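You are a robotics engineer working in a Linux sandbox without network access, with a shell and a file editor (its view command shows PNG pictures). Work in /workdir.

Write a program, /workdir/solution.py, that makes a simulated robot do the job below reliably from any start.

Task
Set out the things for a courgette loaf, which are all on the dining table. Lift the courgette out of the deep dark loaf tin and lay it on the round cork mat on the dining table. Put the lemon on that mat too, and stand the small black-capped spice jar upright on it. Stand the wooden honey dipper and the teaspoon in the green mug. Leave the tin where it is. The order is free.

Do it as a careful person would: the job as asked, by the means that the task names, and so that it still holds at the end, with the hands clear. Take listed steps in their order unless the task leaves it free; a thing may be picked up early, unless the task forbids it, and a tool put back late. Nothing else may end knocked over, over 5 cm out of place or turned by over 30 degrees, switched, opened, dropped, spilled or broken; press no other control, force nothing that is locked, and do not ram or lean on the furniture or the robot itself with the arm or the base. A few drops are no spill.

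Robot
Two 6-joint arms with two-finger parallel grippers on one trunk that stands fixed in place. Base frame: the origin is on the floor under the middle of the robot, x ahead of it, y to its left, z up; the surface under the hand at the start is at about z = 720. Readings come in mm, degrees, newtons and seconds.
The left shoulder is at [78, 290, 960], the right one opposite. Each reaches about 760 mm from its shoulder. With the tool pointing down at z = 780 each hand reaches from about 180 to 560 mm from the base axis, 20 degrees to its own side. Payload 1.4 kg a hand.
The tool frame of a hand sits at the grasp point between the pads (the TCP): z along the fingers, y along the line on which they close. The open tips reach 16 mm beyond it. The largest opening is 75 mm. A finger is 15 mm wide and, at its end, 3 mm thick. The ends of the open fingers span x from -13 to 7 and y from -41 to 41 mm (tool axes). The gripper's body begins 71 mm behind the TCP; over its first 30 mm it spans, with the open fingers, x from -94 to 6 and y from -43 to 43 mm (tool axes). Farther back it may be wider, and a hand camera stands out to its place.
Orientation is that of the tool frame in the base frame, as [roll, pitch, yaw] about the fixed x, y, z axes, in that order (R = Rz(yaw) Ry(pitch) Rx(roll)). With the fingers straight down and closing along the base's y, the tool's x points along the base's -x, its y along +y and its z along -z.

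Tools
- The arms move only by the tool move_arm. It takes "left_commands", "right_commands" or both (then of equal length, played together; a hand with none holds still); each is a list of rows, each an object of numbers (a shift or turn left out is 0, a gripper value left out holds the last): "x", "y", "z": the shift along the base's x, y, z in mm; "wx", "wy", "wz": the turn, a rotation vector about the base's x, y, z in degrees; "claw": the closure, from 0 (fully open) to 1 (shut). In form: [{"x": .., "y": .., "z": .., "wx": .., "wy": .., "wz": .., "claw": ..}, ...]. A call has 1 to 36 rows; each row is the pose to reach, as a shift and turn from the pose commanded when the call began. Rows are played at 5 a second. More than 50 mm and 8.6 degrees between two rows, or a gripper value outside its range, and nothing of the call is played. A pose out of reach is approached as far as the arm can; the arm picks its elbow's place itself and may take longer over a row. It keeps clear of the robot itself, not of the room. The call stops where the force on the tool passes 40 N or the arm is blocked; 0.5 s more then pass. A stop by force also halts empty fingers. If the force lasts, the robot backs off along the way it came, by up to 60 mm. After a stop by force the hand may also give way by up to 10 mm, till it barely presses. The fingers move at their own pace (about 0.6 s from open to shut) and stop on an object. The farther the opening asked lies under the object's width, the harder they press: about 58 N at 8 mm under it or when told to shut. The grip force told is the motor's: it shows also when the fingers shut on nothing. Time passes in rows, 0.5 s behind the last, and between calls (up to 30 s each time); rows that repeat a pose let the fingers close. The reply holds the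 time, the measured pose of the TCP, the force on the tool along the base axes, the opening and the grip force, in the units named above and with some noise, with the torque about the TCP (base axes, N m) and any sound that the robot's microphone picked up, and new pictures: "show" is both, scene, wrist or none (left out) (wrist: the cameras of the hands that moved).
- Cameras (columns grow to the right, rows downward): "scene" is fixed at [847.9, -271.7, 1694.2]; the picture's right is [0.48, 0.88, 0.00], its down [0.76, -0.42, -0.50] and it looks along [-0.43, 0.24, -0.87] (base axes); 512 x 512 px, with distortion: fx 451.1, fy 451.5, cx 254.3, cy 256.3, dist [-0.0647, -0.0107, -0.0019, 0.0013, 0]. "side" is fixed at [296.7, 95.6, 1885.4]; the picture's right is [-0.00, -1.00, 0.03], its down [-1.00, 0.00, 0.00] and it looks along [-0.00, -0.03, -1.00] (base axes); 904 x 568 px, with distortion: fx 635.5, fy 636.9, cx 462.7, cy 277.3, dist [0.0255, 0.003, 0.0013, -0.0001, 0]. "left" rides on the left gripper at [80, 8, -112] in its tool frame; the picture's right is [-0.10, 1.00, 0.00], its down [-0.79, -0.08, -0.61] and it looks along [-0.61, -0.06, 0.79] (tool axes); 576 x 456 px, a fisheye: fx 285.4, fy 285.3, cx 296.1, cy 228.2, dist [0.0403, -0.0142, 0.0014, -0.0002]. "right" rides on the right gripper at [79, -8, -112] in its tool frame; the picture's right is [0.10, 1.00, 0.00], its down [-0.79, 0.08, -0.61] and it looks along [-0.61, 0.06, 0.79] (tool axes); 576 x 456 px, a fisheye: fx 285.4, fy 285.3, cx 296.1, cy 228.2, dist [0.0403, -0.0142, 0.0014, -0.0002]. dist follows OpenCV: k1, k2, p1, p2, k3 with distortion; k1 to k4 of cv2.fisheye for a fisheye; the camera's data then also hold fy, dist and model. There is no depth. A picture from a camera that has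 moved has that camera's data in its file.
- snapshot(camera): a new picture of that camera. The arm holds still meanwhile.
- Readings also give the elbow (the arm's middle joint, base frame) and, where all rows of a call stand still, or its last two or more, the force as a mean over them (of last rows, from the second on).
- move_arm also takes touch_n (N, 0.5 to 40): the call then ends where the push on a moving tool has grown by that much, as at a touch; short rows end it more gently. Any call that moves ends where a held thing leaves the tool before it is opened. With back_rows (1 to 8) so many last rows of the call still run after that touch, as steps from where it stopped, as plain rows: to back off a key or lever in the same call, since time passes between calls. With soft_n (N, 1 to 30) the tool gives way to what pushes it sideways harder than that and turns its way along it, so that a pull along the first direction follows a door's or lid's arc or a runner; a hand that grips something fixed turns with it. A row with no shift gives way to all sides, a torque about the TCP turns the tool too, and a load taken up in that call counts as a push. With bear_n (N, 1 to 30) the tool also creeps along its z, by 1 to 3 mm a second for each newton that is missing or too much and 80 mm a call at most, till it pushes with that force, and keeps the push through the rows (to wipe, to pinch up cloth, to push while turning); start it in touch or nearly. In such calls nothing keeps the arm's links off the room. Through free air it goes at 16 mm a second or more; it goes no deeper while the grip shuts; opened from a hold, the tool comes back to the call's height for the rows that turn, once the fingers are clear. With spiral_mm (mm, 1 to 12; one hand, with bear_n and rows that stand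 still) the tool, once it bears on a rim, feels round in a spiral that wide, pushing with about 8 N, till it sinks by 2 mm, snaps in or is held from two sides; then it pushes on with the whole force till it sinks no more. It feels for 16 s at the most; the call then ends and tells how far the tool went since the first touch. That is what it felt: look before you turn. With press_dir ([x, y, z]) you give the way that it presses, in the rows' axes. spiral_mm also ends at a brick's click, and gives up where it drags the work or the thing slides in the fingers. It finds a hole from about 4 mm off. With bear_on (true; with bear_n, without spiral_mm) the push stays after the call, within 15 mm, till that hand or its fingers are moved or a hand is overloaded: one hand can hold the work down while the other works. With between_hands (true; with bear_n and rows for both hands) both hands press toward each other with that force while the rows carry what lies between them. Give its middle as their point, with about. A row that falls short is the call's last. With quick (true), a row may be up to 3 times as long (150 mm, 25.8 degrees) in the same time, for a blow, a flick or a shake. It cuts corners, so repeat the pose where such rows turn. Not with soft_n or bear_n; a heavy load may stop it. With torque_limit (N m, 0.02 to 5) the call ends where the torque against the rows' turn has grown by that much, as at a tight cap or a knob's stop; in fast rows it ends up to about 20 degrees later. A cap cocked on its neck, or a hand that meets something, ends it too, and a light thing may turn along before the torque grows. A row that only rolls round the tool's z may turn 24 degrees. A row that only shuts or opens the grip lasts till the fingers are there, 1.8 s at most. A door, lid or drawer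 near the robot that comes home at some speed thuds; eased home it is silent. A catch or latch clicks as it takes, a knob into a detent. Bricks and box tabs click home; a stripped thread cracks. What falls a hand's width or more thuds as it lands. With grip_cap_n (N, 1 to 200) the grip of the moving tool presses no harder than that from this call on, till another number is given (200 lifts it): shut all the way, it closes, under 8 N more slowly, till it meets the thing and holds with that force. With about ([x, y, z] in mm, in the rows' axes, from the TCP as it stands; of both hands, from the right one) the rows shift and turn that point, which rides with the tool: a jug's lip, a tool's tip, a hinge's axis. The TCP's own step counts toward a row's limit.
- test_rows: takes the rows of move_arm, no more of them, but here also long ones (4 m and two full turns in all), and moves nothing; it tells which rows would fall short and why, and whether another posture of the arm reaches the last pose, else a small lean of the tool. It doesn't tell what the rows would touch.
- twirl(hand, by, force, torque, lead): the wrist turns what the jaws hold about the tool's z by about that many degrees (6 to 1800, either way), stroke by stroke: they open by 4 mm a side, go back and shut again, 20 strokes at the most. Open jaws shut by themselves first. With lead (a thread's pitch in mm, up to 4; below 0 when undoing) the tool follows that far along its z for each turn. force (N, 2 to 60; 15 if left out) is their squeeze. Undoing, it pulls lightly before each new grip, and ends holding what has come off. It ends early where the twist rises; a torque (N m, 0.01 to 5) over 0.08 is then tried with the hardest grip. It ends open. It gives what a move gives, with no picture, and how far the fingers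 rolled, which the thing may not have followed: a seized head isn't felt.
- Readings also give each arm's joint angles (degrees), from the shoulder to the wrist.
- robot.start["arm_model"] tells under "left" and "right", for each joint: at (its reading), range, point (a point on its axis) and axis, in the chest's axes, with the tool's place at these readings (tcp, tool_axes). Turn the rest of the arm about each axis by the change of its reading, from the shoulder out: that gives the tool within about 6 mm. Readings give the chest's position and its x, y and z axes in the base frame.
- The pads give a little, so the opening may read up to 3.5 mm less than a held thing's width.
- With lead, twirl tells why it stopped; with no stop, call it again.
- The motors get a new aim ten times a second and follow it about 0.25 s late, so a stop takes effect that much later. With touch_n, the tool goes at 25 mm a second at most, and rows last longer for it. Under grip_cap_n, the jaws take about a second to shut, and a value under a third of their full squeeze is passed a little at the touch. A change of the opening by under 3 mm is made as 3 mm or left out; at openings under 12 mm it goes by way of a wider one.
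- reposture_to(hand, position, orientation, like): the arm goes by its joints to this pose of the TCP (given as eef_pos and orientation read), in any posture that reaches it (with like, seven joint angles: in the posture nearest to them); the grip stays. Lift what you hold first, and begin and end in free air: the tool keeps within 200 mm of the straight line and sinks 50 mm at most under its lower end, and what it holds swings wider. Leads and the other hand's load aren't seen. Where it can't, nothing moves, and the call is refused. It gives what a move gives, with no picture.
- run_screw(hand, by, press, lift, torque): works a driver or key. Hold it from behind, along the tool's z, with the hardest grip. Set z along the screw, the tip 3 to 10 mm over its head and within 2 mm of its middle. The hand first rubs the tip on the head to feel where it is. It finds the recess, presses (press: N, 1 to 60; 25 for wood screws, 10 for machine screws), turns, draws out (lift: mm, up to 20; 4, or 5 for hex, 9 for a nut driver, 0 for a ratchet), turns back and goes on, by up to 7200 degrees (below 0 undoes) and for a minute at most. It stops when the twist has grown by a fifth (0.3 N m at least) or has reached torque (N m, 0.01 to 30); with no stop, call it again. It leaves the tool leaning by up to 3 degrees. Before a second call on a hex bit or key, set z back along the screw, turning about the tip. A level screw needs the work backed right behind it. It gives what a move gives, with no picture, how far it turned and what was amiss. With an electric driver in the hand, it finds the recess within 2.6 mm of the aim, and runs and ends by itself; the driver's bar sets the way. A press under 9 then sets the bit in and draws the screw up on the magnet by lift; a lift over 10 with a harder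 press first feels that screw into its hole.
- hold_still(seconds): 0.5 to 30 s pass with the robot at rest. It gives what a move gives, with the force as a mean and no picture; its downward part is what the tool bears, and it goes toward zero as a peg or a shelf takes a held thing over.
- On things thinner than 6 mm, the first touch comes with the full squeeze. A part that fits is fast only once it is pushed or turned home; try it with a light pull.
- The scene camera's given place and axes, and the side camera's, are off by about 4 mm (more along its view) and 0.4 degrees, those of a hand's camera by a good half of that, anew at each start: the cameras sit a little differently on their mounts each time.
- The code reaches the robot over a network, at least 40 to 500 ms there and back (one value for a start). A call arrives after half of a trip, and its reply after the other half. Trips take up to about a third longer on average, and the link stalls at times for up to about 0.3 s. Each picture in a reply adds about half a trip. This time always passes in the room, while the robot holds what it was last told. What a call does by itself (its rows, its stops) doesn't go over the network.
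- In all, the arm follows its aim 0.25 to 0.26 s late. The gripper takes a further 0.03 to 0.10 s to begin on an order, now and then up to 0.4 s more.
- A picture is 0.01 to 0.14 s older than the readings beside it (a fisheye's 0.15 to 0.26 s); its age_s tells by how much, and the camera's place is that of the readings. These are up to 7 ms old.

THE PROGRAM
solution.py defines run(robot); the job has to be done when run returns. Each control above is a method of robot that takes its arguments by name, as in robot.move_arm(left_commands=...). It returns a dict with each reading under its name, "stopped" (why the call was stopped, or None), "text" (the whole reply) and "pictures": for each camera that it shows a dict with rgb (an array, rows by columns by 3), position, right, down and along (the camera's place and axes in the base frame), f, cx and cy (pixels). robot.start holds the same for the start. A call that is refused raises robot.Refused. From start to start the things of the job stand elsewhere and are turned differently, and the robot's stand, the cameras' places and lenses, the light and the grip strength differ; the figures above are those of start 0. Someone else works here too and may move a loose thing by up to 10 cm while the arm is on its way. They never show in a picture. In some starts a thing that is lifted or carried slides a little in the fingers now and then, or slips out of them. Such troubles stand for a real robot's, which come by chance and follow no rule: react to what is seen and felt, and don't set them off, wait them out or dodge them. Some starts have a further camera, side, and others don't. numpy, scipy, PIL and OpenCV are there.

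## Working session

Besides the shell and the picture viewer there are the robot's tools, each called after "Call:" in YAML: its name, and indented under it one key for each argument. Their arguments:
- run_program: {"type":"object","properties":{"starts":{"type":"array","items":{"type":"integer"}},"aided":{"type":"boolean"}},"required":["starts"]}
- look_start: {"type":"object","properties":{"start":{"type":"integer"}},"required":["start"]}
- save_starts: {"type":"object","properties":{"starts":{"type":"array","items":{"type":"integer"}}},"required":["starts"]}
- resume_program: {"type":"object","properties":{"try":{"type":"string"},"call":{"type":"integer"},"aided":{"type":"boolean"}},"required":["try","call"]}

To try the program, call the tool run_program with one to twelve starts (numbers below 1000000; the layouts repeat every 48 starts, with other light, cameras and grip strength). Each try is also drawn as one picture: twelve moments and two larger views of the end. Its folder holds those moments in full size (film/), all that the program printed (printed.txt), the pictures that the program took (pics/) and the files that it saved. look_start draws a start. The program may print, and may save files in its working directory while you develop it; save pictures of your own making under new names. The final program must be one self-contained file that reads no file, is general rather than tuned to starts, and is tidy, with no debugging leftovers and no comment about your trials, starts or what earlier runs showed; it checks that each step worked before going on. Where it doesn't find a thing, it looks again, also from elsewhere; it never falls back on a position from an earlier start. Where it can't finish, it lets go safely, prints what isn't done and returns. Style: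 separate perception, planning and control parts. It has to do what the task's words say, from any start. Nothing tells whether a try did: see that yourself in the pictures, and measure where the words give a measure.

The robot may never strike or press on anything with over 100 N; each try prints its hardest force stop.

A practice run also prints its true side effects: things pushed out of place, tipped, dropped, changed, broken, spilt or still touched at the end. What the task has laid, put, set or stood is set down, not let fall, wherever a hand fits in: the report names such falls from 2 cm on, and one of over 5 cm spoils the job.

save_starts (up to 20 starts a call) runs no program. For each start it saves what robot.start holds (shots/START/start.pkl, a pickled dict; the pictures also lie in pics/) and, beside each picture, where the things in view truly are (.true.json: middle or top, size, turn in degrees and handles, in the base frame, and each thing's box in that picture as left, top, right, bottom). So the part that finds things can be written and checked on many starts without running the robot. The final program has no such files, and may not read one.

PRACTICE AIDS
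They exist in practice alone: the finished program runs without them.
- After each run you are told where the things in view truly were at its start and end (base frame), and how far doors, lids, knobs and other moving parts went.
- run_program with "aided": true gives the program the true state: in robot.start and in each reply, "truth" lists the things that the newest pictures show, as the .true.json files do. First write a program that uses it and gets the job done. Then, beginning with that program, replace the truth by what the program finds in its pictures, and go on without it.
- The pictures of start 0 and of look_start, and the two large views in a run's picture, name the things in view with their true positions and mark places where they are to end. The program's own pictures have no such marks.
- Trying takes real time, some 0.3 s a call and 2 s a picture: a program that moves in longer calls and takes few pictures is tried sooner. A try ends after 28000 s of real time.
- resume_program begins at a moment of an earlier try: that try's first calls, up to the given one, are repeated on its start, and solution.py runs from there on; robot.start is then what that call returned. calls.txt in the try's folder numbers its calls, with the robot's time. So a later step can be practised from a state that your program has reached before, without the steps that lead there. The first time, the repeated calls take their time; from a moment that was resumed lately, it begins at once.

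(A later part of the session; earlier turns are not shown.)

```bash
cd /workdir/dev; cat parts/p0_geometry.py
```

```text
"""Set out the things for a courgette loaf.

The file has five parts: geometry (rotations, cameras, the arm, the shapes of
the things), perception (where the hands and the things truly are), planning
(grasps, places and paths), control (driving an arm) and the job itself.
Lengths are in mm, angles in degrees, all in the robot's base frame.
"""
import copy
from dataclasses import dataclass, replace

import cv2
import numpy as np
from scipy.optimize import minimize
from scipy.spatial.transform import Rotation

# ----------------------------------------------------------------------------
# Geometry
# ----------------------------------------------------------------------------

X, Y, Z = np.eye(3)
TABLE_Z = 720.0
MAT_Z = 726.0
MAT_RADIUS = 180.0


def dot(a, b):
    return np.einsum("...i,...i", a, b)


def length(v):
    return np.sqrt(dot(v, v))


def unit(v):
    v = np.asarray(v, float)
    return v / np.maximum(length(v), 1e-9)[..., None]


def rotation(vector):
    """Rotation matrices of rotation vectors."""
    vector = np.asarray(vector, float)
    matrices = Rotation.from_rotvec(vector.reshape(-1, 3), degrees=True).as_matrix()
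    return matrices.reshape(vector.shape[:-1] + (3, 3))


def turn(axis, angle):
    return rotation(axis * np.asarray(angle, float)[..., None])


def rotation_vector(matrix):
    return Rotation.from_matrix(matrix).as_rotvec(degrees=True)


def apply(matrix, v):
    return (matrix @ np.asarray(v, float)[..., None])[..., 0]


def transposed(matrix):
    return np.swapaxes(matrix, -1, -2)


def heading(angle):
    angle = np.radians(angle)
    return np.stack([np.cos(angle), np.sin(angle), np.zeros_like(angle)], -1)


def azimuth(v):
    return np.degrees(np.arctan2(v[..., 1], v[..., 0]))


def angle_between(a, b):
    return np.degrees(np.arccos(np.clip(dot(unit(a), unit(b)), -1, 1)))


def grid(*values):
    """Every combination of the values, as one flat array for each argument."""
    return [g.ravel() for g in np.meshgrid(*[np.asarray(v, float) for v in values], indexing="ij")]


def circle(centre, radius, z, count):
    """Points of a level circle and their outward normals."""
    normals = heading(np.arange(count) * 360.0 / count)
    return np.array([centre[0], centre[1], z]) + radius * normals, normals


@dataclass
class Pose:
    """A position and an orientation, or arrays of them."""
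    p: np.ndarray
    R: np.ndarray

    def __getitem__(self, index):
        return Pose(self.p[index], self.R[index])

    def __mul__(self, other):
        return Pose(self.p + apply(self.R, other.p), self.R @ other.R)

    def inverse(self):
        return Pose(-apply(transposed(self.R), self.p), transposed(self.R))

    def shifted(self, shift):
        p = self.p + shift
        return Pose(p, np.broadcast_to(self.R, p.shape + (3,)))

    def nudged(self, change):
        """Shifted and turned a little (three values each), along its own axes."""
        return self * Pose(change[:3], rotation(change[3:]))

    def place(self, points):
        """Points given in this frame, in the base frame."""
        return self.p[..., None, :] + points @ transposed(self.R)

    def towards(self, other, parts):
        """Poses on the straight way to another pose."""
        parts = np.asarray(parts, float)[:, None]
        swing = rotation_vector(other.R @ self.R.T)
        return Pose(self.p + parts * (other.p - self.p), rotation(parts * swing) @ self.R)


class Camera:
    """A picture with its lens and its pose."""

    def __init__(self, picture):
        self.rgb = np.asarray(picture["rgb"])
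        axes = np.array([picture["right"], picture["down"], picture["along"]], float).T
        self.pose = Pose(np.array(picture["position"], float), Rotation.from_matrix(axes).as_matrix())
        self.focal = np.array([picture["f"], picture.get("fy", picture["f"])], float)
        self.middle = np.array([picture["cx"], picture["cy"]], float)
        self.dist = np.append(np.array(picture.get("dist", []), float), np.zeros(5))[:5]
        self.fisheye = picture.get("model") == "fisheye"

    def at(self, pose):
        moved = copy.copy(self)
        moved.pose = pose
        return moved

    def reduced(self, scale):
        small = copy.copy(self)
        small.rgb = cv2.resize(self.rgb, None, fx=scale, fy=scale, interpolation=cv2.INTER_AREA)
        small.focal, small.middle = scale * self.focal, scale * (self.middle + 0.5) - 0.5
        return small

    def window(self, centre, size, scale):
        """A square part of the picture, magnified, and the function that cuts it from a like image."""
        shift = (size - 1) / 2 - scale * centre
        warp = np.column_stack([scale * np.eye(2), shift])
        part = copy.copy(self)
        part.rgb = cv2.warpAffine(cv2.GaussianBlur(self.rgb, (0, 0), 0.4 / min(scale, 1)), warp, (size, size),
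                                  borderMode=cv2.BORDER_REPLICATE)
        part.focal, part.middle = scale * self.focal, scale * self.middle + shift
        return part, lambda mask: cv2.warpAffine(mask.astype(np.float32), warp, (size, size)) > 0.99

    def _fisheye_gain(self, angle):
        k, a = self.dist, angle * angle
        return 1 + a * (k[0] + a * (k[1] + a * (k[2] + a * k[3])))

    def _distorted(self, x, y):
        k1, k2, p1, p2, k3 = self.dist
        r = np.minimum(x * x + y * y, 1.5)
        gain = 1 + r * (k1 + r * (k2 + r * k3))
        return np.stack([x * gain + 2 * p1 * x * y + p2 * (r + 2 * x * x),
                         y * gain + 2 * p2 * x * y + p1 * (r + 2 * y * y)], -1)

    def project(self, points):
        local = (points - self.pose.p) @ self.pose.R
        if self.fisheye:
            radius = length(local[..., :2]) + 1e-9
            angle = np.arctan2(radius, local[..., 2])
            flat = local[..., :2] * (angle * self._fisheye_gain(np.minimum(angle, 1.6)) / radius)[..., None]
        else:
            depth = np.maximum(local[..., 2], 1.0)
            flat = self._distorted(local[..., 0] / depth, local[..., 1] / depth)
        return flat * self.focal + self.middle

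    def rays(self, pixels):
        flat = (np.asarray(pixels, float) - self.middle) / self.focal
        if self.fisheye:
            radius = angle = length(flat) + 1e-9
            for _ in range(4):
                angle = radius / self._fisheye_gain(angle)
            local = np.concatenate([flat * (np.sin(angle) / radius)[..., None], np.cos(angle)[..., None]], -1)
        else:
            ideal = flat
            for _ in range(6):
                ideal = ideal + flat - self._distorted(ideal[..., 0], ideal[..., 1])
            local = unit(np.concatenate([ideal, np.ones_like(ideal[..., :1])], -1))
        return local @ self.pose.R.T

    def on_plane(self, pixels, z):
        """Where the pixels' rays meet a level plane; far away if they miss it."""
        rays = self.rays(pixels)
        return self.pose.p + rays * ((z - self.pose.p[2]) / np.minimum(rays[..., 2], -1e-3))[..., None]

    def shows(self, pixels, border=3):
        height, width = self.rgb.shape[:2]
        inside = ((pixels >= border) & (pixels <= np.array([width, height]) - 1 - border)).all(-1)
        if self.fisheye:
            inside &= length((pixels - self.middle) / self.focal) < 1.06
        return inside

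    def pixels(self):
        height, width = self.rgb.shape[:2]
        return np.stack(np.meshgrid(np.arange(width), np.arange(height)), -1).astype(float)


# The arm. Its joints are azimuth, shoulder, elbow, wrist pitch, wrist yaw and
# roll, counted alike on both sides; at zero it points straight up.
SIDE = {"left": 1, "right": -1}
SHOULDER_OFFSET = 20.0
UPPER_ARM = 264.0
FOREARM = np.array([-60.0, 0.0, 245.0])
WRIST_LINK = 74.0
WRIST_TO_TCP = np.array([44.0, 0.0, 166.3])
JOINT_LOW = np.array([-145.0, -85.0, 27.0, -87.0, -75.0, -117.0])
JOINT_HIGH = np.array([145.0, 115.0, 165.0, 87.0, 75.0, 117.0])
FULL_OPENING = 75.0


class Linkage:
    """An arm's links on its base, which may be a little off its nominal place."""

    def __init__(self, side, base_error=np.zeros(6)):
        self.side = side
        self.base = Pose(np.array([60.0, 300.0 * SIDE[side], 960.0]), np.eye(3)).nudged(base_error)

    def frames(self, q):
        """The elbow, the frame behind the wrist's pitch joint, and the tool."""
        frame = self.base.R @ turn(Z, q[..., 0])
        shoulder = self.base.p + SHOULDER_OFFSET * frame[..., 0]
        elbow = shoulder + UPPER_ARM * (frame @ turn(Y, q[..., 1]))[..., 2]
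        wrist = Pose(elbow + frame @ turn(Y, q[..., 1] + q[..., 2]) @ FOREARM, frame @ turn(Y, q[..., 1:4].sum(-1)))
        axes = wrist.R @ turn(X, q[..., 4]) @ turn(Z, q[..., 5])
        return elbow, wrist, Pose(wrist.p + WRIST_LINK * wrist.R[..., 2] + axes @ WRIST_TO_TCP, axes)

    def tool(self, q):
        return self.frames(q)[2]

    def joints(self, tool):
        """Inverse kinematics with the elbow up; NaN where the pose is out of reach."""
        tool = self.base.inverse() * tool
        centre = tool.p - tool.R @ WRIST_TO_TCP
        swing = np.arctan2(centre[..., 1], centre[..., 0])
        outward = heading(np.degrees(swing))
        fingers = tool.R[..., 2]
        pitch = np.arctan2(dot(fingers, outward), fingers[..., 2]) % (2 * np.pi)
        yaw = np.arcsin(np.clip(-dot(fingers, np.cross(Z, outward)), -1, 1))
        yaw_axis = outward * np.cos(pitch)[..., None] - Z * np.sin(pitch)[..., None]
        roll = np.arctan2(-dot(yaw_axis, tool.R[..., 1]), dot(yaw_axis, tool.R[..., 0]))
        out = length(centre[..., :2]) - SHOULDER_OFFSET - WRIST_LINK * np.sin(pitch)
        up = centre[..., 2] - WRIST_LINK * np.cos(pitch)
        forearm = length(FOREARM)
        cosine = (out ** 2 + up ** 2 - UPPER_ARM ** 2 - forearm ** 2) / (2 * UPPER_ARM * forearm)
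        bend = np.arccos(np.where(np.abs(cosine) <= 1, cosine, np.nan))
        shoulder = np.arctan2(out, up) - np.arctan2(forearm * np.sin(bend), UPPER_ARM + forearm * np.cos(bend))
        elbow = bend - np.arctan2(FOREARM[0], FOREARM[2])
        return np.degrees(np.stack([swing, shoulder, elbow, pitch - shoulder - elbow, yaw, roll], -1))

    def torques(self, q, load):
        """Roughly what each joint bears, in N m, with a load in kg."""
        elbow, wrist, tool = self.frames(q + np.vstack([np.zeros(6), np.eye(6)]))
        hand = tool.p + tool.R @ np.array([-40.0, 0.0, -110.0])
        moment = (1.2 * elbow + wrist.p + 1.1 * hand + load * tool.p)[:, 2]
        return (moment[1:] - moment[0]) * 9.81e-3 / np.radians(1)

    def balls(self, q):
        """Centres and radii of balls that cover the hand's body, the wrist and the forearm."""
        elbow, wrist, tool = self.frames(q)
        body = body_balls(self.side)
        motors = np.array([[-45, 0, WRIST_LINK, 40], [-72, 0, WRIST_LINK, 40], [0, 0, 35, 42], [0, 0, 0, 52]])
        forearm = elbow[..., None, :] + np.array([[0.3], [0.55], [0.8]]) * (wrist.p - elbow)[..., None, :]
        centres = np.concatenate([tool.place(body[:, :3]), wrist.place(motors[:, :3]), forearm], -2)
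        return centres, np.concatenate([body[:, 3], motors[:, 3], [55.0] * 3])


NOMINAL = {side: Linkage(side) for side in SIDE}

# A finger, from its tip back: z, the least and greatest x, and its thickness.
FINGER_SECTIONS = np.array([[16, -6, 4, 2.5], [0, -20, 6, 4], [-12, -29, 6, 6], [-30, -43, 6, 13],
                            [-42, -52, 6, 19], [-53, -94, 6, 23], [-68, -94, 6, 23]], float)


def finger_corners(opening, sign):
    """The corners of one finger's sections, in the tool frame."""
    return np.array([[(x, sign * (opening / 2 + y), z) for x in (back, front) for y in (0, thickness)]
                     for z, back, front, thickness in FINGER_SECTIONS])


def _finger_cover():
    """Balls (x, y, z, radius) that cover one finger of a shut hand."""
    balls = []
    for z in (14, 7, 0, -9, -18, -28, -40):
        back, front, thickness = (np.interp(-z, -FINGER_SECTIONS[:, 0], FINGER_SECTIONS[:, k]) for k in (1, 2, 3))
        radius = max(thickness / 2, 1.5)
        balls += [(x, thickness / 2, z, radius) for x in np.linspace(back + radius, front - radius, 2 if z > -9 else 3)]
    return np.array(balls + [(x, 11.5, -61, 12.5) for x in (-4, -24, -44, -64, -84)])


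FINGER_COVER = _finger_cover()


def finger_balls(opening):
    """Centres in the tool frame and radii of balls that cover both fingers."""
    one = FINGER_COVER[:, :3] + np.asarray(opening, float)[..., None, None] / 2 * Y
    return np.concatenate([one, one * [1, -1, 1]], -2), np.tile(FINGER_COVER[:, 3], 2)


def body_balls(side):
    """Balls that cover the rest of the hand and its camera."""
    balls = [(x, y, -83, 17) for x in (-8, -32, -56, -80) for y in (-29, 0, 29)]
    balls += [(-44, 0, z, 34) for z in (-112, -139, -166)]
    balls += [(x, 8 * SIDE[side], -120, radius) for x, radius in ((5, 10), (30, 10), (55, 10), (84, 19))]
    return np.array(balls, float)


# The things, as outlines turned about their axis: (place along it, radius).
OUTLINES = {name: np.array(outline, float) for name, outline in {
    "courgette": [(-104, 11), (-98, 19.5), (-70, 23.5), (0, 21.5), (55, 19.5), (78, 15.5), (91, 9.5), (104, 5)],
    "lemon": [(-39, 5), (-31, 17), (-22, 23.8), (-11, 27.6), (0, 28.8), (11, 27.6), (22, 23.8), (31, 17), (39, 5)],
    "orange": [(-35, 8), (-29, 22), (-17, 33.5), (0, 38), (17, 33.5), (29, 22), (35, 8)],
    "jar": [(-42.5, 21), (9, 22), (23, 16), (25.5, 18.5), (42.5, 18.5)],
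    "dipper": [(-70, 2), (-64, 4.2), (22, 3.6), (35, 8), (39, 11), (57, 11.5), (66, 5.5), (70, 2)],
    "spoon": [(-70, 3), (-64, 4.4), (20, 2.3), (27, 5), (35, 12), (47, 14.8), (60, 12), (70, 4)],
    "mug": [(-44, 36), (-38, 37.5), (44, 38)],
    "mat": [(-3, MAT_RADIUS), (3, MAT_RADIUS)],
}.items()}
UTENSILS = ("spoon", "dipper")
TIN_RIM = np.array([125.0, 65.0, 35.0])
TIN_BOTTOM = TABLE_Z + 4
TIN_FLOOR = np.array([100.0, 42.0])
TIN_FLARE = np.array([15.0, 13.0])
MUG_INNER_RADIUS = 34.5
MUG_FLOOR = TABLE_Z + 6
MUG_RIM = TABLE_Z + 88
MUG_HANDLE = np.array([[28, 48, 9], [24, 64, 9], [10, 71, 9], [-6, 71, 9], [-22, 62, 9]], float)
BEAM_CENTRE = np.array([46.5, 0.0, 828.5])
BEAM_HALF = np.array([120.0, 431.0, 30.0])


@dataclass
class Thing:
    """A thing's middle, its axis and a direction across it: that of the mug's
    handle, or of the width of the spoon's bowl or of the tin."""
    name: str
    centre: np.ndarray
    axis: np.ndarray
    across: np.ndarray

    @classmethod
    def at(cls, name, frame):
        return cls(name, frame.p, frame.R[:, 0], frame.R[:, 1])

    @property
    def outline(self):
        return OUTLINES[self.name]

    @property
    def upright(self):
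        return self.axis[2] > 0.9

    @property
    def size(self):
        """The radius of a ball round it."""
        return {"tin": length(TIN_RIM), "mug": 88.0}.get(self.name) or length(self.outline).max()

    def radius_at(self, along):
        return np.interp(along, *self.outline.T)

    def frame(self):
        return Pose(self.centre, np.stack([self.axis, self.across, np.cross(self.axis, self.across)], -1))

    def moved(self, pose):
        """This thing, given in the pose's frame, in the base frame."""
        return Thing.at(self.name, pose * self.frame())

    def ends(self):
        return self.centre + np.outer(self.outline[[0, -1], 0], self.axis)

    def balls(self):
        """Balls (place along the axis, radius) that fill the thing."""
        end = self.outline[-1, 0]
        along = np.linspace(-end, end, 15)[1:-1]
        return along, np.minimum(self.radius_at(along), end - np.abs(along) + 2)

    def lowest(self):
        along, radius = self.outline.T
        if self.name == "spoon":
            radius = radius * 0.45
        return (self.centre[2] + along * self.axis[2] - radius * length(self.axis[:2])).min()

    def highest(self):
        if self.name == "tin":
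            return self.centre[2] + TIN_RIM[2]
        along, radius = self.outline.T
        return (self.centre[2] + along * self.axis[2] + radius * length(self.axis[:2])).max()

    def resting(self, z):
        return replace(self, centre=self.centre + Z * (z - self.lowest()))

    def distance(self, points):
        """How far the points are outside the thing."""
        if self.name == "tin":
            local = np.abs((points - self.centre) @ self.frame().R)
            height = points[..., 2] - TIN_BOTTOM
            hollow = (TIN_FLOOR + TIN_FLARE * (height / 66)[..., None] - local[..., :2]).min(-1)
            return np.maximum(box_distance(local - TIN_RIM), np.minimum(hollow, height))
        along = (points - self.centre) @ self.axis
        across = np.sqrt(np.maximum(dot(points - self.centre, points - self.centre) - along ** 2, 0))
        radial = across - self.radius_at(along)
        if self.name == "mug":
            radial = np.maximum(radial, MUG_INNER_RADIUS - across)
        distance = box_distance(np.stack([radial, np.abs(along) - self.outline[-1, 0]], -1))
        if self.name == "mug":
            for up, out, radius in MUG_HANDLE:
                distance = np.minimum(distance, length(points - self.centre - up * Z - out * self.across) - radius)
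        return distance


@dataclass
class Capsule:
    """A rounded rod."""
    first: np.ndarray
    last: np.ndarray
    radius: float

    def distance(self, points):
        way = self.last - self.first
        part = np.clip((points - self.first) @ way / (way @ way), 0, 1)
        return length(points - self.first - part[..., None] * way) - self.radius


def box_distance(excess):
    return length(np.maximum(excess, 0)) + np.minimum(excess.max(-1), 0)


def behind_box(eye, points, centre, half):
    """Whether a box stands between the eye and the points."""
    way = points - eye + 1e-9
    first, second = ((centre + sign * half - eye) / way for sign in (-1, 1))
    enters, leaves = np.minimum(first, second).max(-1), np.maximum(first, second).min(-1)
    return (enters < leaves) & (enters < 1) & (leaves > 0)


def behind_beam(eye, points):
    return behind_box(eye, points, BEAM_CENTRE, BEAM_HALF - 1)


def lying(name, xy, direction, z=TABLE_Z):
    """A thing at rest on its side; the dipper's thick head lifts that end."""
    axis = unit(heading(direction) + (0.068 if name == "dipper" else 0.0) * Z)
    thing = Thing(name, np.array([xy[0], xy[1], z + TIN_RIM[2]]), axis, heading(direction + 90))
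    return thing if name == "tin" else thing.resting(z)


def standing(name, xy, direction=0.0, z=TABLE_Z):
    return Thing(name, np.array([xy[0], xy[1], z]), Z, heading(direction)).resting(z)
```

```bash
cd /workdir/dev; cat parts/p1a_calibration.py parts/p1b_masks.py
```

```text
# ----------------------------------------------------------------------------
# Perception: where the cameras and the hands truly are
# ----------------------------------------------------------------------------

TABLE_RADIUS = 567.0
PATCH = 16


def blur(image, sigma):
    return cv2.GaussianBlur(image, (0, 0), sigma)


def grown(mask, pixels):
    """The mask widened, or narrowed if pixels is negative."""
    kernel = np.ones((2 * abs(pixels) + 1,) * 2, np.uint8)
    return (cv2.dilate if pixels > 0 else cv2.erode)(mask.astype(np.uint8), kernel) > 0


def sample(image, pixels):
    flat = np.asarray(pixels, np.float32).reshape(-1, pixels.shape[-2], 2)
    if not flat.size:
        return np.zeros(pixels.shape[:-1], np.float32)
    return cv2.remap(np.asarray(image, np.float32), flat, None, cv2.INTER_LINEAR).reshape(pixels.shape[:-1])


def masked_blur(image, mask, sigma):
    weight = mask.astype(np.float32)
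    return blur(image * weight, sigma) / (blur(weight, sigma) + 1e-4)


def log_grey(rgb):
    return np.log(rgb.astype(np.float32).mean(-1) + 5)


def log_colours(rgb, sigma):
    """Brightness, red against green and blue against green, as logarithms."""
    logs = np.log(blur(rgb.astype(np.float32), sigma) + 5)
    return np.stack([logs.mean(-1), logs[..., 0] - logs[..., 1], logs[..., 2] - logs[..., 1]], -1)


def bare_marble(rgb, table):
    """Those of the table's pixels that show nothing but its top, and their colour."""
    colours = log_colours(rgb, 1.0)
    if table.sum() < 200:
        return np.zeros_like(table), np.array([4.8, 0.0, 0.03])
    light = colours[..., 0]
    white = np.median(colours[table & (light >= np.median(light[table]))], 0)
    smooth = np.abs(blur(light, 0.7) - blur(light, 2.0)) < 0.035
    bare = table & smooth & (length(colours[..., 1:] - white[1:]) < 0.09) & (light > white[0] - 0.9)
    return grown(grown(bare, -3), 2), white


def texture(grey, mask, sigma):
    """The fine pattern within the mask, brought to an even contrast."""
    pattern = (masked_blur(grey, mask, sigma) - masked_blur(grey, mask, 7)) * mask
    return pattern / np.sqrt(blur(pattern * pattern, 10) + 0.006 ** 2)


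def find_disc(camera, inside, radius, z):
    """The centre of the level disc that covers a mask best, refined on the picture's edges."""
    x, y = np.meshgrid(np.arange(-400.0, 1800, 8), np.arange(-1200.0, 1200, 8))
    pixels = camera.project(np.stack([x, y, np.full_like(x, z)], -1))
    votes = (2 * sample(inside, pixels) - 1) * camera.shows(pixels)
    span = 8 * np.arange(-(radius // 8) - 6, radius // 8 + 7)
    away = np.hypot(*np.meshgrid(span, span))
    kernel = np.where(away < radius, 1.0, np.where(away < radius + 45, -1.5, 0.0))
    best = cv2.filter2D(votes, -1, kernel, borderType=cv2.BORDER_CONSTANT).argmax()
    centres = np.column_stack(grid(x.flat[best] + np.arange(-24, 25, 2), y.flat[best] + np.arange(-24, 25, 2), [0]))
    rim, normals = circle((0, 0), radius, z, 150)
    inner, outer = (camera.project(centres[:, None] + rim + side * normals) for side in (-4, 4))
    grey = blur(log_grey(camera.rgb), 1.5)
    step = np.abs(sample(grey, inner) - sample(grey, outer)) * camera.shows(inner) * camera.shows(outer)
    return centres[np.minimum(step, 0.25).sum(-1).argmax(), :2]


def find_mat_and_table(camera):
    """The middle of the round patch of cork, and that of the round top on which it lies."""
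    colours = log_colours(camera.rgb, 2.0)
    warmth = colours[..., 1] - colours[..., 2]
    warmth = warmth - np.percentile(warmth, 15)
    mat = find_disc(camera, (warmth > 0.22) & (warmth < 0.7), MAT_RADIUS - 3, MAT_Z)
    from_mat = length(camera.on_plane(camera.pixels(), MAT_Z)[..., :2] - mat)
    white = bare_marble(camera.rgb, (from_mat > MAT_RADIUS + 10) & (from_mat < MAT_RADIUS + 50))[1]
    marble = (length(colours[..., 1:] - white[1:]) < 0.055) & (colours[..., 0] > white[0] - 0.5)
    return mat, find_disc(camera, marble | (from_mat < MAT_RADIUS + 10), TABLE_RADIUS, TABLE_Z)


class Calibration:
    """A Kalman filter for the errors of the arms' readings and of the cameras' places.

    The scene camera's picture serves as a map of the table top. Each picture
    of a hand's camera is matched to that map, by the pattern of the marble and
    the cork and by the rims of the table and the mat."""

    ARM_SPREADS = {"offset": [1.0, 1.2, 1.5, 3.5, 2.5, 2.5], "gain": [0.3] * 6,
                   "sag": [0.01, 0.1, 0.2, 0.6, 0.5, 0.4], "wander": [0.1, 0.1, 0.12, 0.25, 0.25, 0.3],
                   "base": [11, 9, 8, 0.5, 1.1, 0.2], "mount": [2.0, 2.0, 2.4, 0.22, 0.22, 0.22]}
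    USUAL_JOINTS = np.array([0.0, 20.0, 100.0, 30.0, 0.0, 0.0])

    def __init__(self):
        spreads = {"scene": [4, 4, 6, 0.4, 0.4, 0.4], "table": [8, 8, 8], "mat": [6, 6]}
        spreads.update({(side, part): spread for side in SIDE for part, spread in self.ARM_SPREADS.items()})
        ends = np.cumsum([len(spread) for spread in spreads.values()])
        self.slots = {key: np.arange(end - len(spread), end) for (key, spread), end in zip(spreads.items(), ends)}
        self.state = np.zeros(ends[-1])
        self.covariance = np.diag(np.concatenate(list(spreads.values())) ** 2)
        self.load = dict.fromkeys(SIDE, 0.0)
        self.last_joints = dict.fromkeys(SIDE, self.USUAL_JOINTS)
        self.map = None

    def part(self, key, state=None):
        return (self.state if state is None else state)[self.slots[key]]

    def _likeness(self, side, q):
        return np.exp(-(length(q - self.last_joints[side]) / 40) ** 2)

    def _error_terms(self, side, q):
        return {"offset": 1.0, "gain": (q - self.USUAL_JOINTS) / 50, "wander": self._likeness(side, q),
                "sag": NOMINAL[side].torques(q, self.load[side])}

    def joint_error(self, side, q):
        """What has to be added to the joints' readings."""
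        return sum(term * self.part((side, name)) for name, term in self._error_terms(side, q).items())

    def linkage(self, side, state=None):
        return Linkage(side, self.part((side, "base"), state))

    def scene_camera(self, camera, state=None):
        return camera.at(camera.pose.nudged(self.part("scene", state)))

    def hand_camera(self, side, camera, q, state=None, terms=None):
        terms = terms or self._error_terms(side, q)
        error = sum(term * self.part((side, name), state) for name, term in terms.items())
        return camera.at(self.linkage(side, state).tool(q + error) * self.mounted(side, camera, q, state).pose)

    def mounted(self, side, camera, q, state=None):
        """A hand's camera in the frame of its tool."""
        given = NOMINAL[side].tool(q).inverse() * camera.pose
        return camera.at(given.nudged(self.part((side, "mount"), state)))

    def edge_room(self, xy):
        table = self.part("table")
        return table[2] - length(xy - table[:2])

    def ground(self, camera, state=None):
        """For each pixel, the point of the table or the mat behind it, and masks of these two."""
        pixels = camera.pixels()
        rays = camera.rays(pixels)
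        step = rays / np.minimum(rays[..., 2:], -1e-3)
        points, cork = (camera.pose.p + step * (z - camera.pose.p[2]) for z in (TABLE_Z, MAT_Z))
        from_mat = length(cork[..., :2] - self.part("mat", state))
        seen = camera.shows(pixels) & (rays[..., 2] < -0.25) & ~behind_beam(camera.pose.p, points)
        mat = seen & (from_mat < MAT_RADIUS - 20)
        table = seen & (from_mat > MAT_RADIUS + 8) & (self.edge_room(points[..., :2]) > 10)
        points[mat] = cork[mat]
        return points, table, mat

    def take_map(self, camera, hidden):
        """Finds the table and the mat in the scene camera's picture and keeps it as the map."""
        mat, table = find_mat_and_table(camera)
        self.state[self.slots["table"]] = [*table, TABLE_RADIUS]
        self.state[self.slots["mat"]] = mat
        self._filter(lambda state: self.scene_camera(camera, state), hidden, ["scene"])
        _, table, mat = self.ground(self.scene_camera(camera))
        self.map = camera, log_grey(camera.rgb), (bare_marble(camera.rgb, table & ~hidden)[0] | mat) & ~hidden

    def register(self, side, camera, q, hidden):
        """Learns from a picture of a hand's camera. Tells whether it matched the map."""
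        wander, kept = self.slots[side, "wander"], 0.9 * self._likeness(side, q)
        self.state[wander] *= kept
        self.covariance[wander] *= kept
        self.covariance[:, wander] *= kept
        self.covariance[wander, wander] += (1 - kept ** 2) * np.square(self.ARM_SPREADS["wander"])
        self.last_joints[side] = q
        terms = self._error_terms(side, q)
        scale = np.clip((camera.pose.p[2] - TABLE_Z) / 330, 0.4, 1)
        camera = camera.reduced(scale)
        hidden = cv2.resize(hidden.astype(np.float32), None, fx=scale, fy=scale, interpolation=cv2.INTER_AREA) > 0
        return self._filter(lambda state: self.hand_camera(side, camera, q, state, terms), hidden,
                            ["scene"] + [(side, part) for part in self.ARM_SPREADS])

    def _rims(self, state, eye):
        """Points on the rims of the table and the mat and on the beam's front edges, with their normals."""
        table = self.part("table", state)
        beam = BEAM_CENTRE + BEAM_HALF * np.column_stack(grid([1], np.linspace(-0.95, 0.95, 30), [-1, 1]))
        mat, outward = circle(self.part("mat", state), MAT_RADIUS, MAT_Z, 60)
        mat[:, 2] -= 3 + 3 * np.tanh(dot(eye - mat, outward) / 30)
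        rims = circle(table, table[2], TABLE_Z, 240), (mat, outward), (beam, np.tile(X, (len(beam), 1)))
        return np.vstack([rim[0] for rim in rims]), np.vstack([rim[1] for rim in rims])

    def _rim_cues(self, camera, state, hidden, reach):
        """Which points of the rims are in view, their normals in the picture, and
        how strong an edge lies at each step along these."""
        points, outward = self._rims(state, camera.pose.p)
        pixels = camera.project(points)
        tangents = unit(camera.project(points + np.cross(Z, outward)) - pixels)
        covered = (sample(grown(hidden, 3), pixels) > 0) | behind_beam(camera.pose.p, points)
        shown = np.flatnonzero(camera.shows(pixels, 6) & ~covered)
        normals = tangents[shown, ::-1] * [1, -1]
        grey = blur(camera.rgb.astype(np.float32).mean(-1), 0.8 + reach / 30)
        profile = sample(grey, pixels[shown, None] + np.arange(-reach - 1, reach + 2)[:, None] * normals[:, None])
        return shown, normals, np.abs(profile[:, 2:] - profile[:, :-2]) / (profile.mean(-1, keepdims=True) + 5)

    def _patch_cues(self, camera, state, hidden, reach):
        """Patches of the map (pixel and height), the directions in which each has a
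        pattern, and how well it matches the picture at each shift."""
        patches, firmness, scores = [], [], []
        if self.map is not None:
            map_camera, map_grey, map_mask = self.map
            points, table, mat = self.ground(camera, state)
            source = self.scene_camera(map_camera, state).project(points)
            known = (sample(map_mask, source) > 0.99) & (table | mat)
            bare, white = bare_marble(camera.rgb, grown(table | mat, reach) & ~hidden)
            warmth = (log_colours(camera.rgb, 1.5) - white) @ np.array([0, 1, -1])
            bare |= grown((warmth > 0.15) & (warmth < 0.6) & grown(mat, reach) & ~hidden, -4)
            margin = PATCH + reach
            expected = np.pad(texture(sample(map_grey, source), known, 1.0), PATCH)
            seen = np.pad(texture(log_grey(camera.rgb), bare, 1.5), margin)
            step = 8 + len(hidden) // 38
            for row, column in 8 + step * np.argwhere((known & bare)[8::step, 8::step]):
                patch = expected[row:row + 2 * PATCH + 1, column:column + 2 * PATCH + 1]
                if (patch * patch).mean() > 0.2:
                    window = seen[row:row + 2 * margin + 1, column:column + 2 * margin + 1]
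                    scores.append(cv2.matchTemplate(window, patch, cv2.TM_CCORR) / patch.size)
                    slopes = np.reshape(np.gradient(patch)[::-1], (2, -1))
                    tensor = slopes @ slopes.T
                    firmness.append(np.linalg.cholesky(2 * tensor / np.trace(tensor) + 1e-6 * np.eye(2)).T)
                    patches.append([*source[row, column], points[row, column, 2]])
        return (np.reshape(patches, (-1, 3)), np.reshape(firmness, (-1, 2, 2)),
                np.reshape(scores, (-1, 2 * reach + 1, 2 * reach + 1)))

    def _pixel_slopes(self, camera_for, state, slots, rims, patches):
        """How the rim points and the patches move in the picture with each value of the state."""
        def pixels(state):
            camera = camera_for(state)
            points = self._rims(state, camera.pose.p)[0][rims]
            if len(patches):
                on_table = self.scene_camera(self.map[0], state).on_plane(patches[:, :2], patches[:, 2])
                points = np.vstack([points, on_table])
            return camera.project(points)

        middle = pixels(state)
        slopes = np.zeros(middle.shape + state.shape)
        for slot in slots:
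            slopes[..., slot] = (pixels(state + 0.01 * (np.arange(len(state)) == slot)) - middle) / 0.01
        return slopes[:len(rims)], slopes[len(rims):]

    def _modes(self, slopes):
        """The six likely changes of the state that move the picture most."""
        root = np.linalg.cholesky(self.covariance)
        return root @ np.linalg.svd(slopes.reshape(-1, len(root)) @ root, full_matrices=False)[2][:6].T

    def _search(self, rim_slopes, edges, patch_slopes, scores, reach):
        """The change of the state under which most cues agree, by guided random sampling."""
        modes = self._modes(np.vstack([rim_slopes, patch_slopes.reshape(-1, len(self.state))]))
        edges = 0.4 * np.minimum(edges / 0.08, 1)
        random, mean, covariance = np.random.default_rng(0), np.zeros(6), 1.3 * np.eye(6)
        for count in [5000] + [1200] * 7:
            draws = random.multivariate_normal(mean, covariance, count)
            along, shifts = (np.clip(np.rint(slopes @ modes @ draws.T).astype(int) + reach, 0, 2 * reach)
                             for slopes in (rim_slopes, patch_slopes))
            value = (np.take_along_axis(edges, along, 1).sum(0) - 0.3 * dot(draws, draws)
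                     + scores[np.arange(len(scores))[:, None], shifts[:, 1], shifts[:, 0]].sum(0))
            best = draws[np.argsort(-value)[:60]]
            mean, covariance = best[:15].mean(0), 1.5 * np.cov(best.T)
        return modes @ best[0]

    def _filter(self, camera_for, hidden, parts):
        slots = np.concatenate([self.slots[key] for key in parts + ["table", "mat"]])
        state, information = self.state, np.linalg.inv(self.covariance)
        rims = self._rim_cues(camera_for(state), state, hidden, 1)[0]
        slopes = self._pixel_slopes(camera_for, state, slots, rims, np.zeros((0, 3)))[0]
        spread = np.sqrt(dot(slopes @ self.covariance, slopes).sum(-1))
        first = int(np.clip(2.5 * np.median(spread), 5, 48)) if len(rims) else 8
        for reach in [first, 6, 4] if first > 8 else [first, 4]:
            camera = camera_for(state)
            rims, normals, edges = self._rim_cues(camera, state, hidden, reach)
            patches, firmness, scores = self._patch_cues(camera, state, hidden, reach)
            if len(rims) + 2 * len(patches) < 20:
                return False
            rim_slopes, patch_slopes = self._pixel_slopes(camera_for, state, slots, rims, patches)
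            rim_slopes = np.einsum("ni,nik->nk", normals, rim_slopes)
            if reach > 8:
                state = state + self._search(rim_slopes, edges, patch_slopes, scores, reach)
                continue
            rim_shifts, rim_found = peaks(edges, 0.05)
            patch_shifts, patch_found = peaks(scores, 0.15)
            slopes = np.vstack([rim_slopes[rim_found], *(firmness @ patch_slopes)[patch_found]])
            shifts = np.append(rim_shifts[rim_found], apply(firmness, patch_shifts[:, ::-1])[patch_found])
            shifts, misses = shifts + slopes @ (state - self.state), shifts
            for scale in (3.0, 2.0, 1.2, 1.0, 1.0):
                weighted = slopes.T / (1 + (misses / scale) ** 2) / 2.0 ** 2
                covariance = np.linalg.inv(information + weighted @ slopes)
                change = covariance @ weighted @ shifts
                misses = shifts - slopes @ change
            state = self.state + change
        agreeing = (np.abs(misses) < 1.2).sum()
        if agreeing < max(0.4 * (len(rims) + 2 * len(patches)), 50 if first > 20 else 15):
            return False
        self.state, self.covariance = state, (covariance + covariance.T) / 2
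        return True


def peaks(scores, least):
    """For each row or square of scores, where its peak lies from its middle, and whether it has one."""
    count, shape = len(scores), np.array(scores.shape[1:])
    best = np.column_stack(np.unravel_index(scores.reshape(count, shape.prod()).argmax(1), shape))
    inner = np.clip(best, 1, shape - 2)

    def at(places):
        return scores[(np.arange(count), *places.T)]

    fine = [(at(inner - step) - at(inner + step)) / (2 * (at(inner - step) + at(inner + step)) - 4 * at(inner) - 1e-9)
            for step in np.eye(len(shape), dtype=int)]
    return inner + np.column_stack(fine) - shape // 2, (best == inner).all(1) & (at(best) > least)


def fill(mask, pixels, value=1):
    """Fills the convex hull of the pixels."""
    corners = np.rint(np.clip(pixels, -2000, 2000) * 16).astype(np.int32).reshape(-1, 2)
    cv2.fillConvexPoly(mask, cv2.convexHull(corners), value, cv2.LINE_8, 4)


def hand_mask(mounted, opening):
    """What its own hand hides from a camera, given in the tool's frame."""
    mask = np.zeros(mounted.rgb.shape[:2], np.uint8)
    for sign in (-1, 1):
        sections = mounted.project(finger_corners(opening, sign))
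        for pair in zip(sections, sections[1:]):
            fill(mask, np.array(pair))
    mask[int(mounted.project(np.array([6.0, 0.0, -56.0]))[1]):] = 1
    return grown(mask, 4)


def arms_mask(camera, arms):
    """What the arms (linkage, joints and opening) hide from a camera."""
    mask = np.zeros(camera.rgb.shape[:2], np.uint8)
    for linkage, q, opening in arms:
        elbow, wrist, tool = linkage.frames(q)
        centres, radii = linkage.balls(q)
        links = np.vstack([np.linspace(linkage.base.p, elbow, 6), np.linspace(elbow, wrist.p, 6)])
        centres, radii = np.vstack([centres, links]), np.append(radii, [55.0] * len(links))
        sizes = camera.focal[0] * radii / np.maximum((centres - camera.pose.p) @ camera.pose.R[:, 2], 60)
        for pixel, size in zip(np.clip(camera.project(centres), -2000, 2000), sizes):
            cv2.circle(mask, (round(pixel[0]), round(pixel[1])), int(size) + 2, 1, -1)
        for sign in (-1, 1):
            fill(mask, camera.project(tool.place(finger_corners(opening, sign).reshape(-1, 3))))
    return grown(mask, 1)
```

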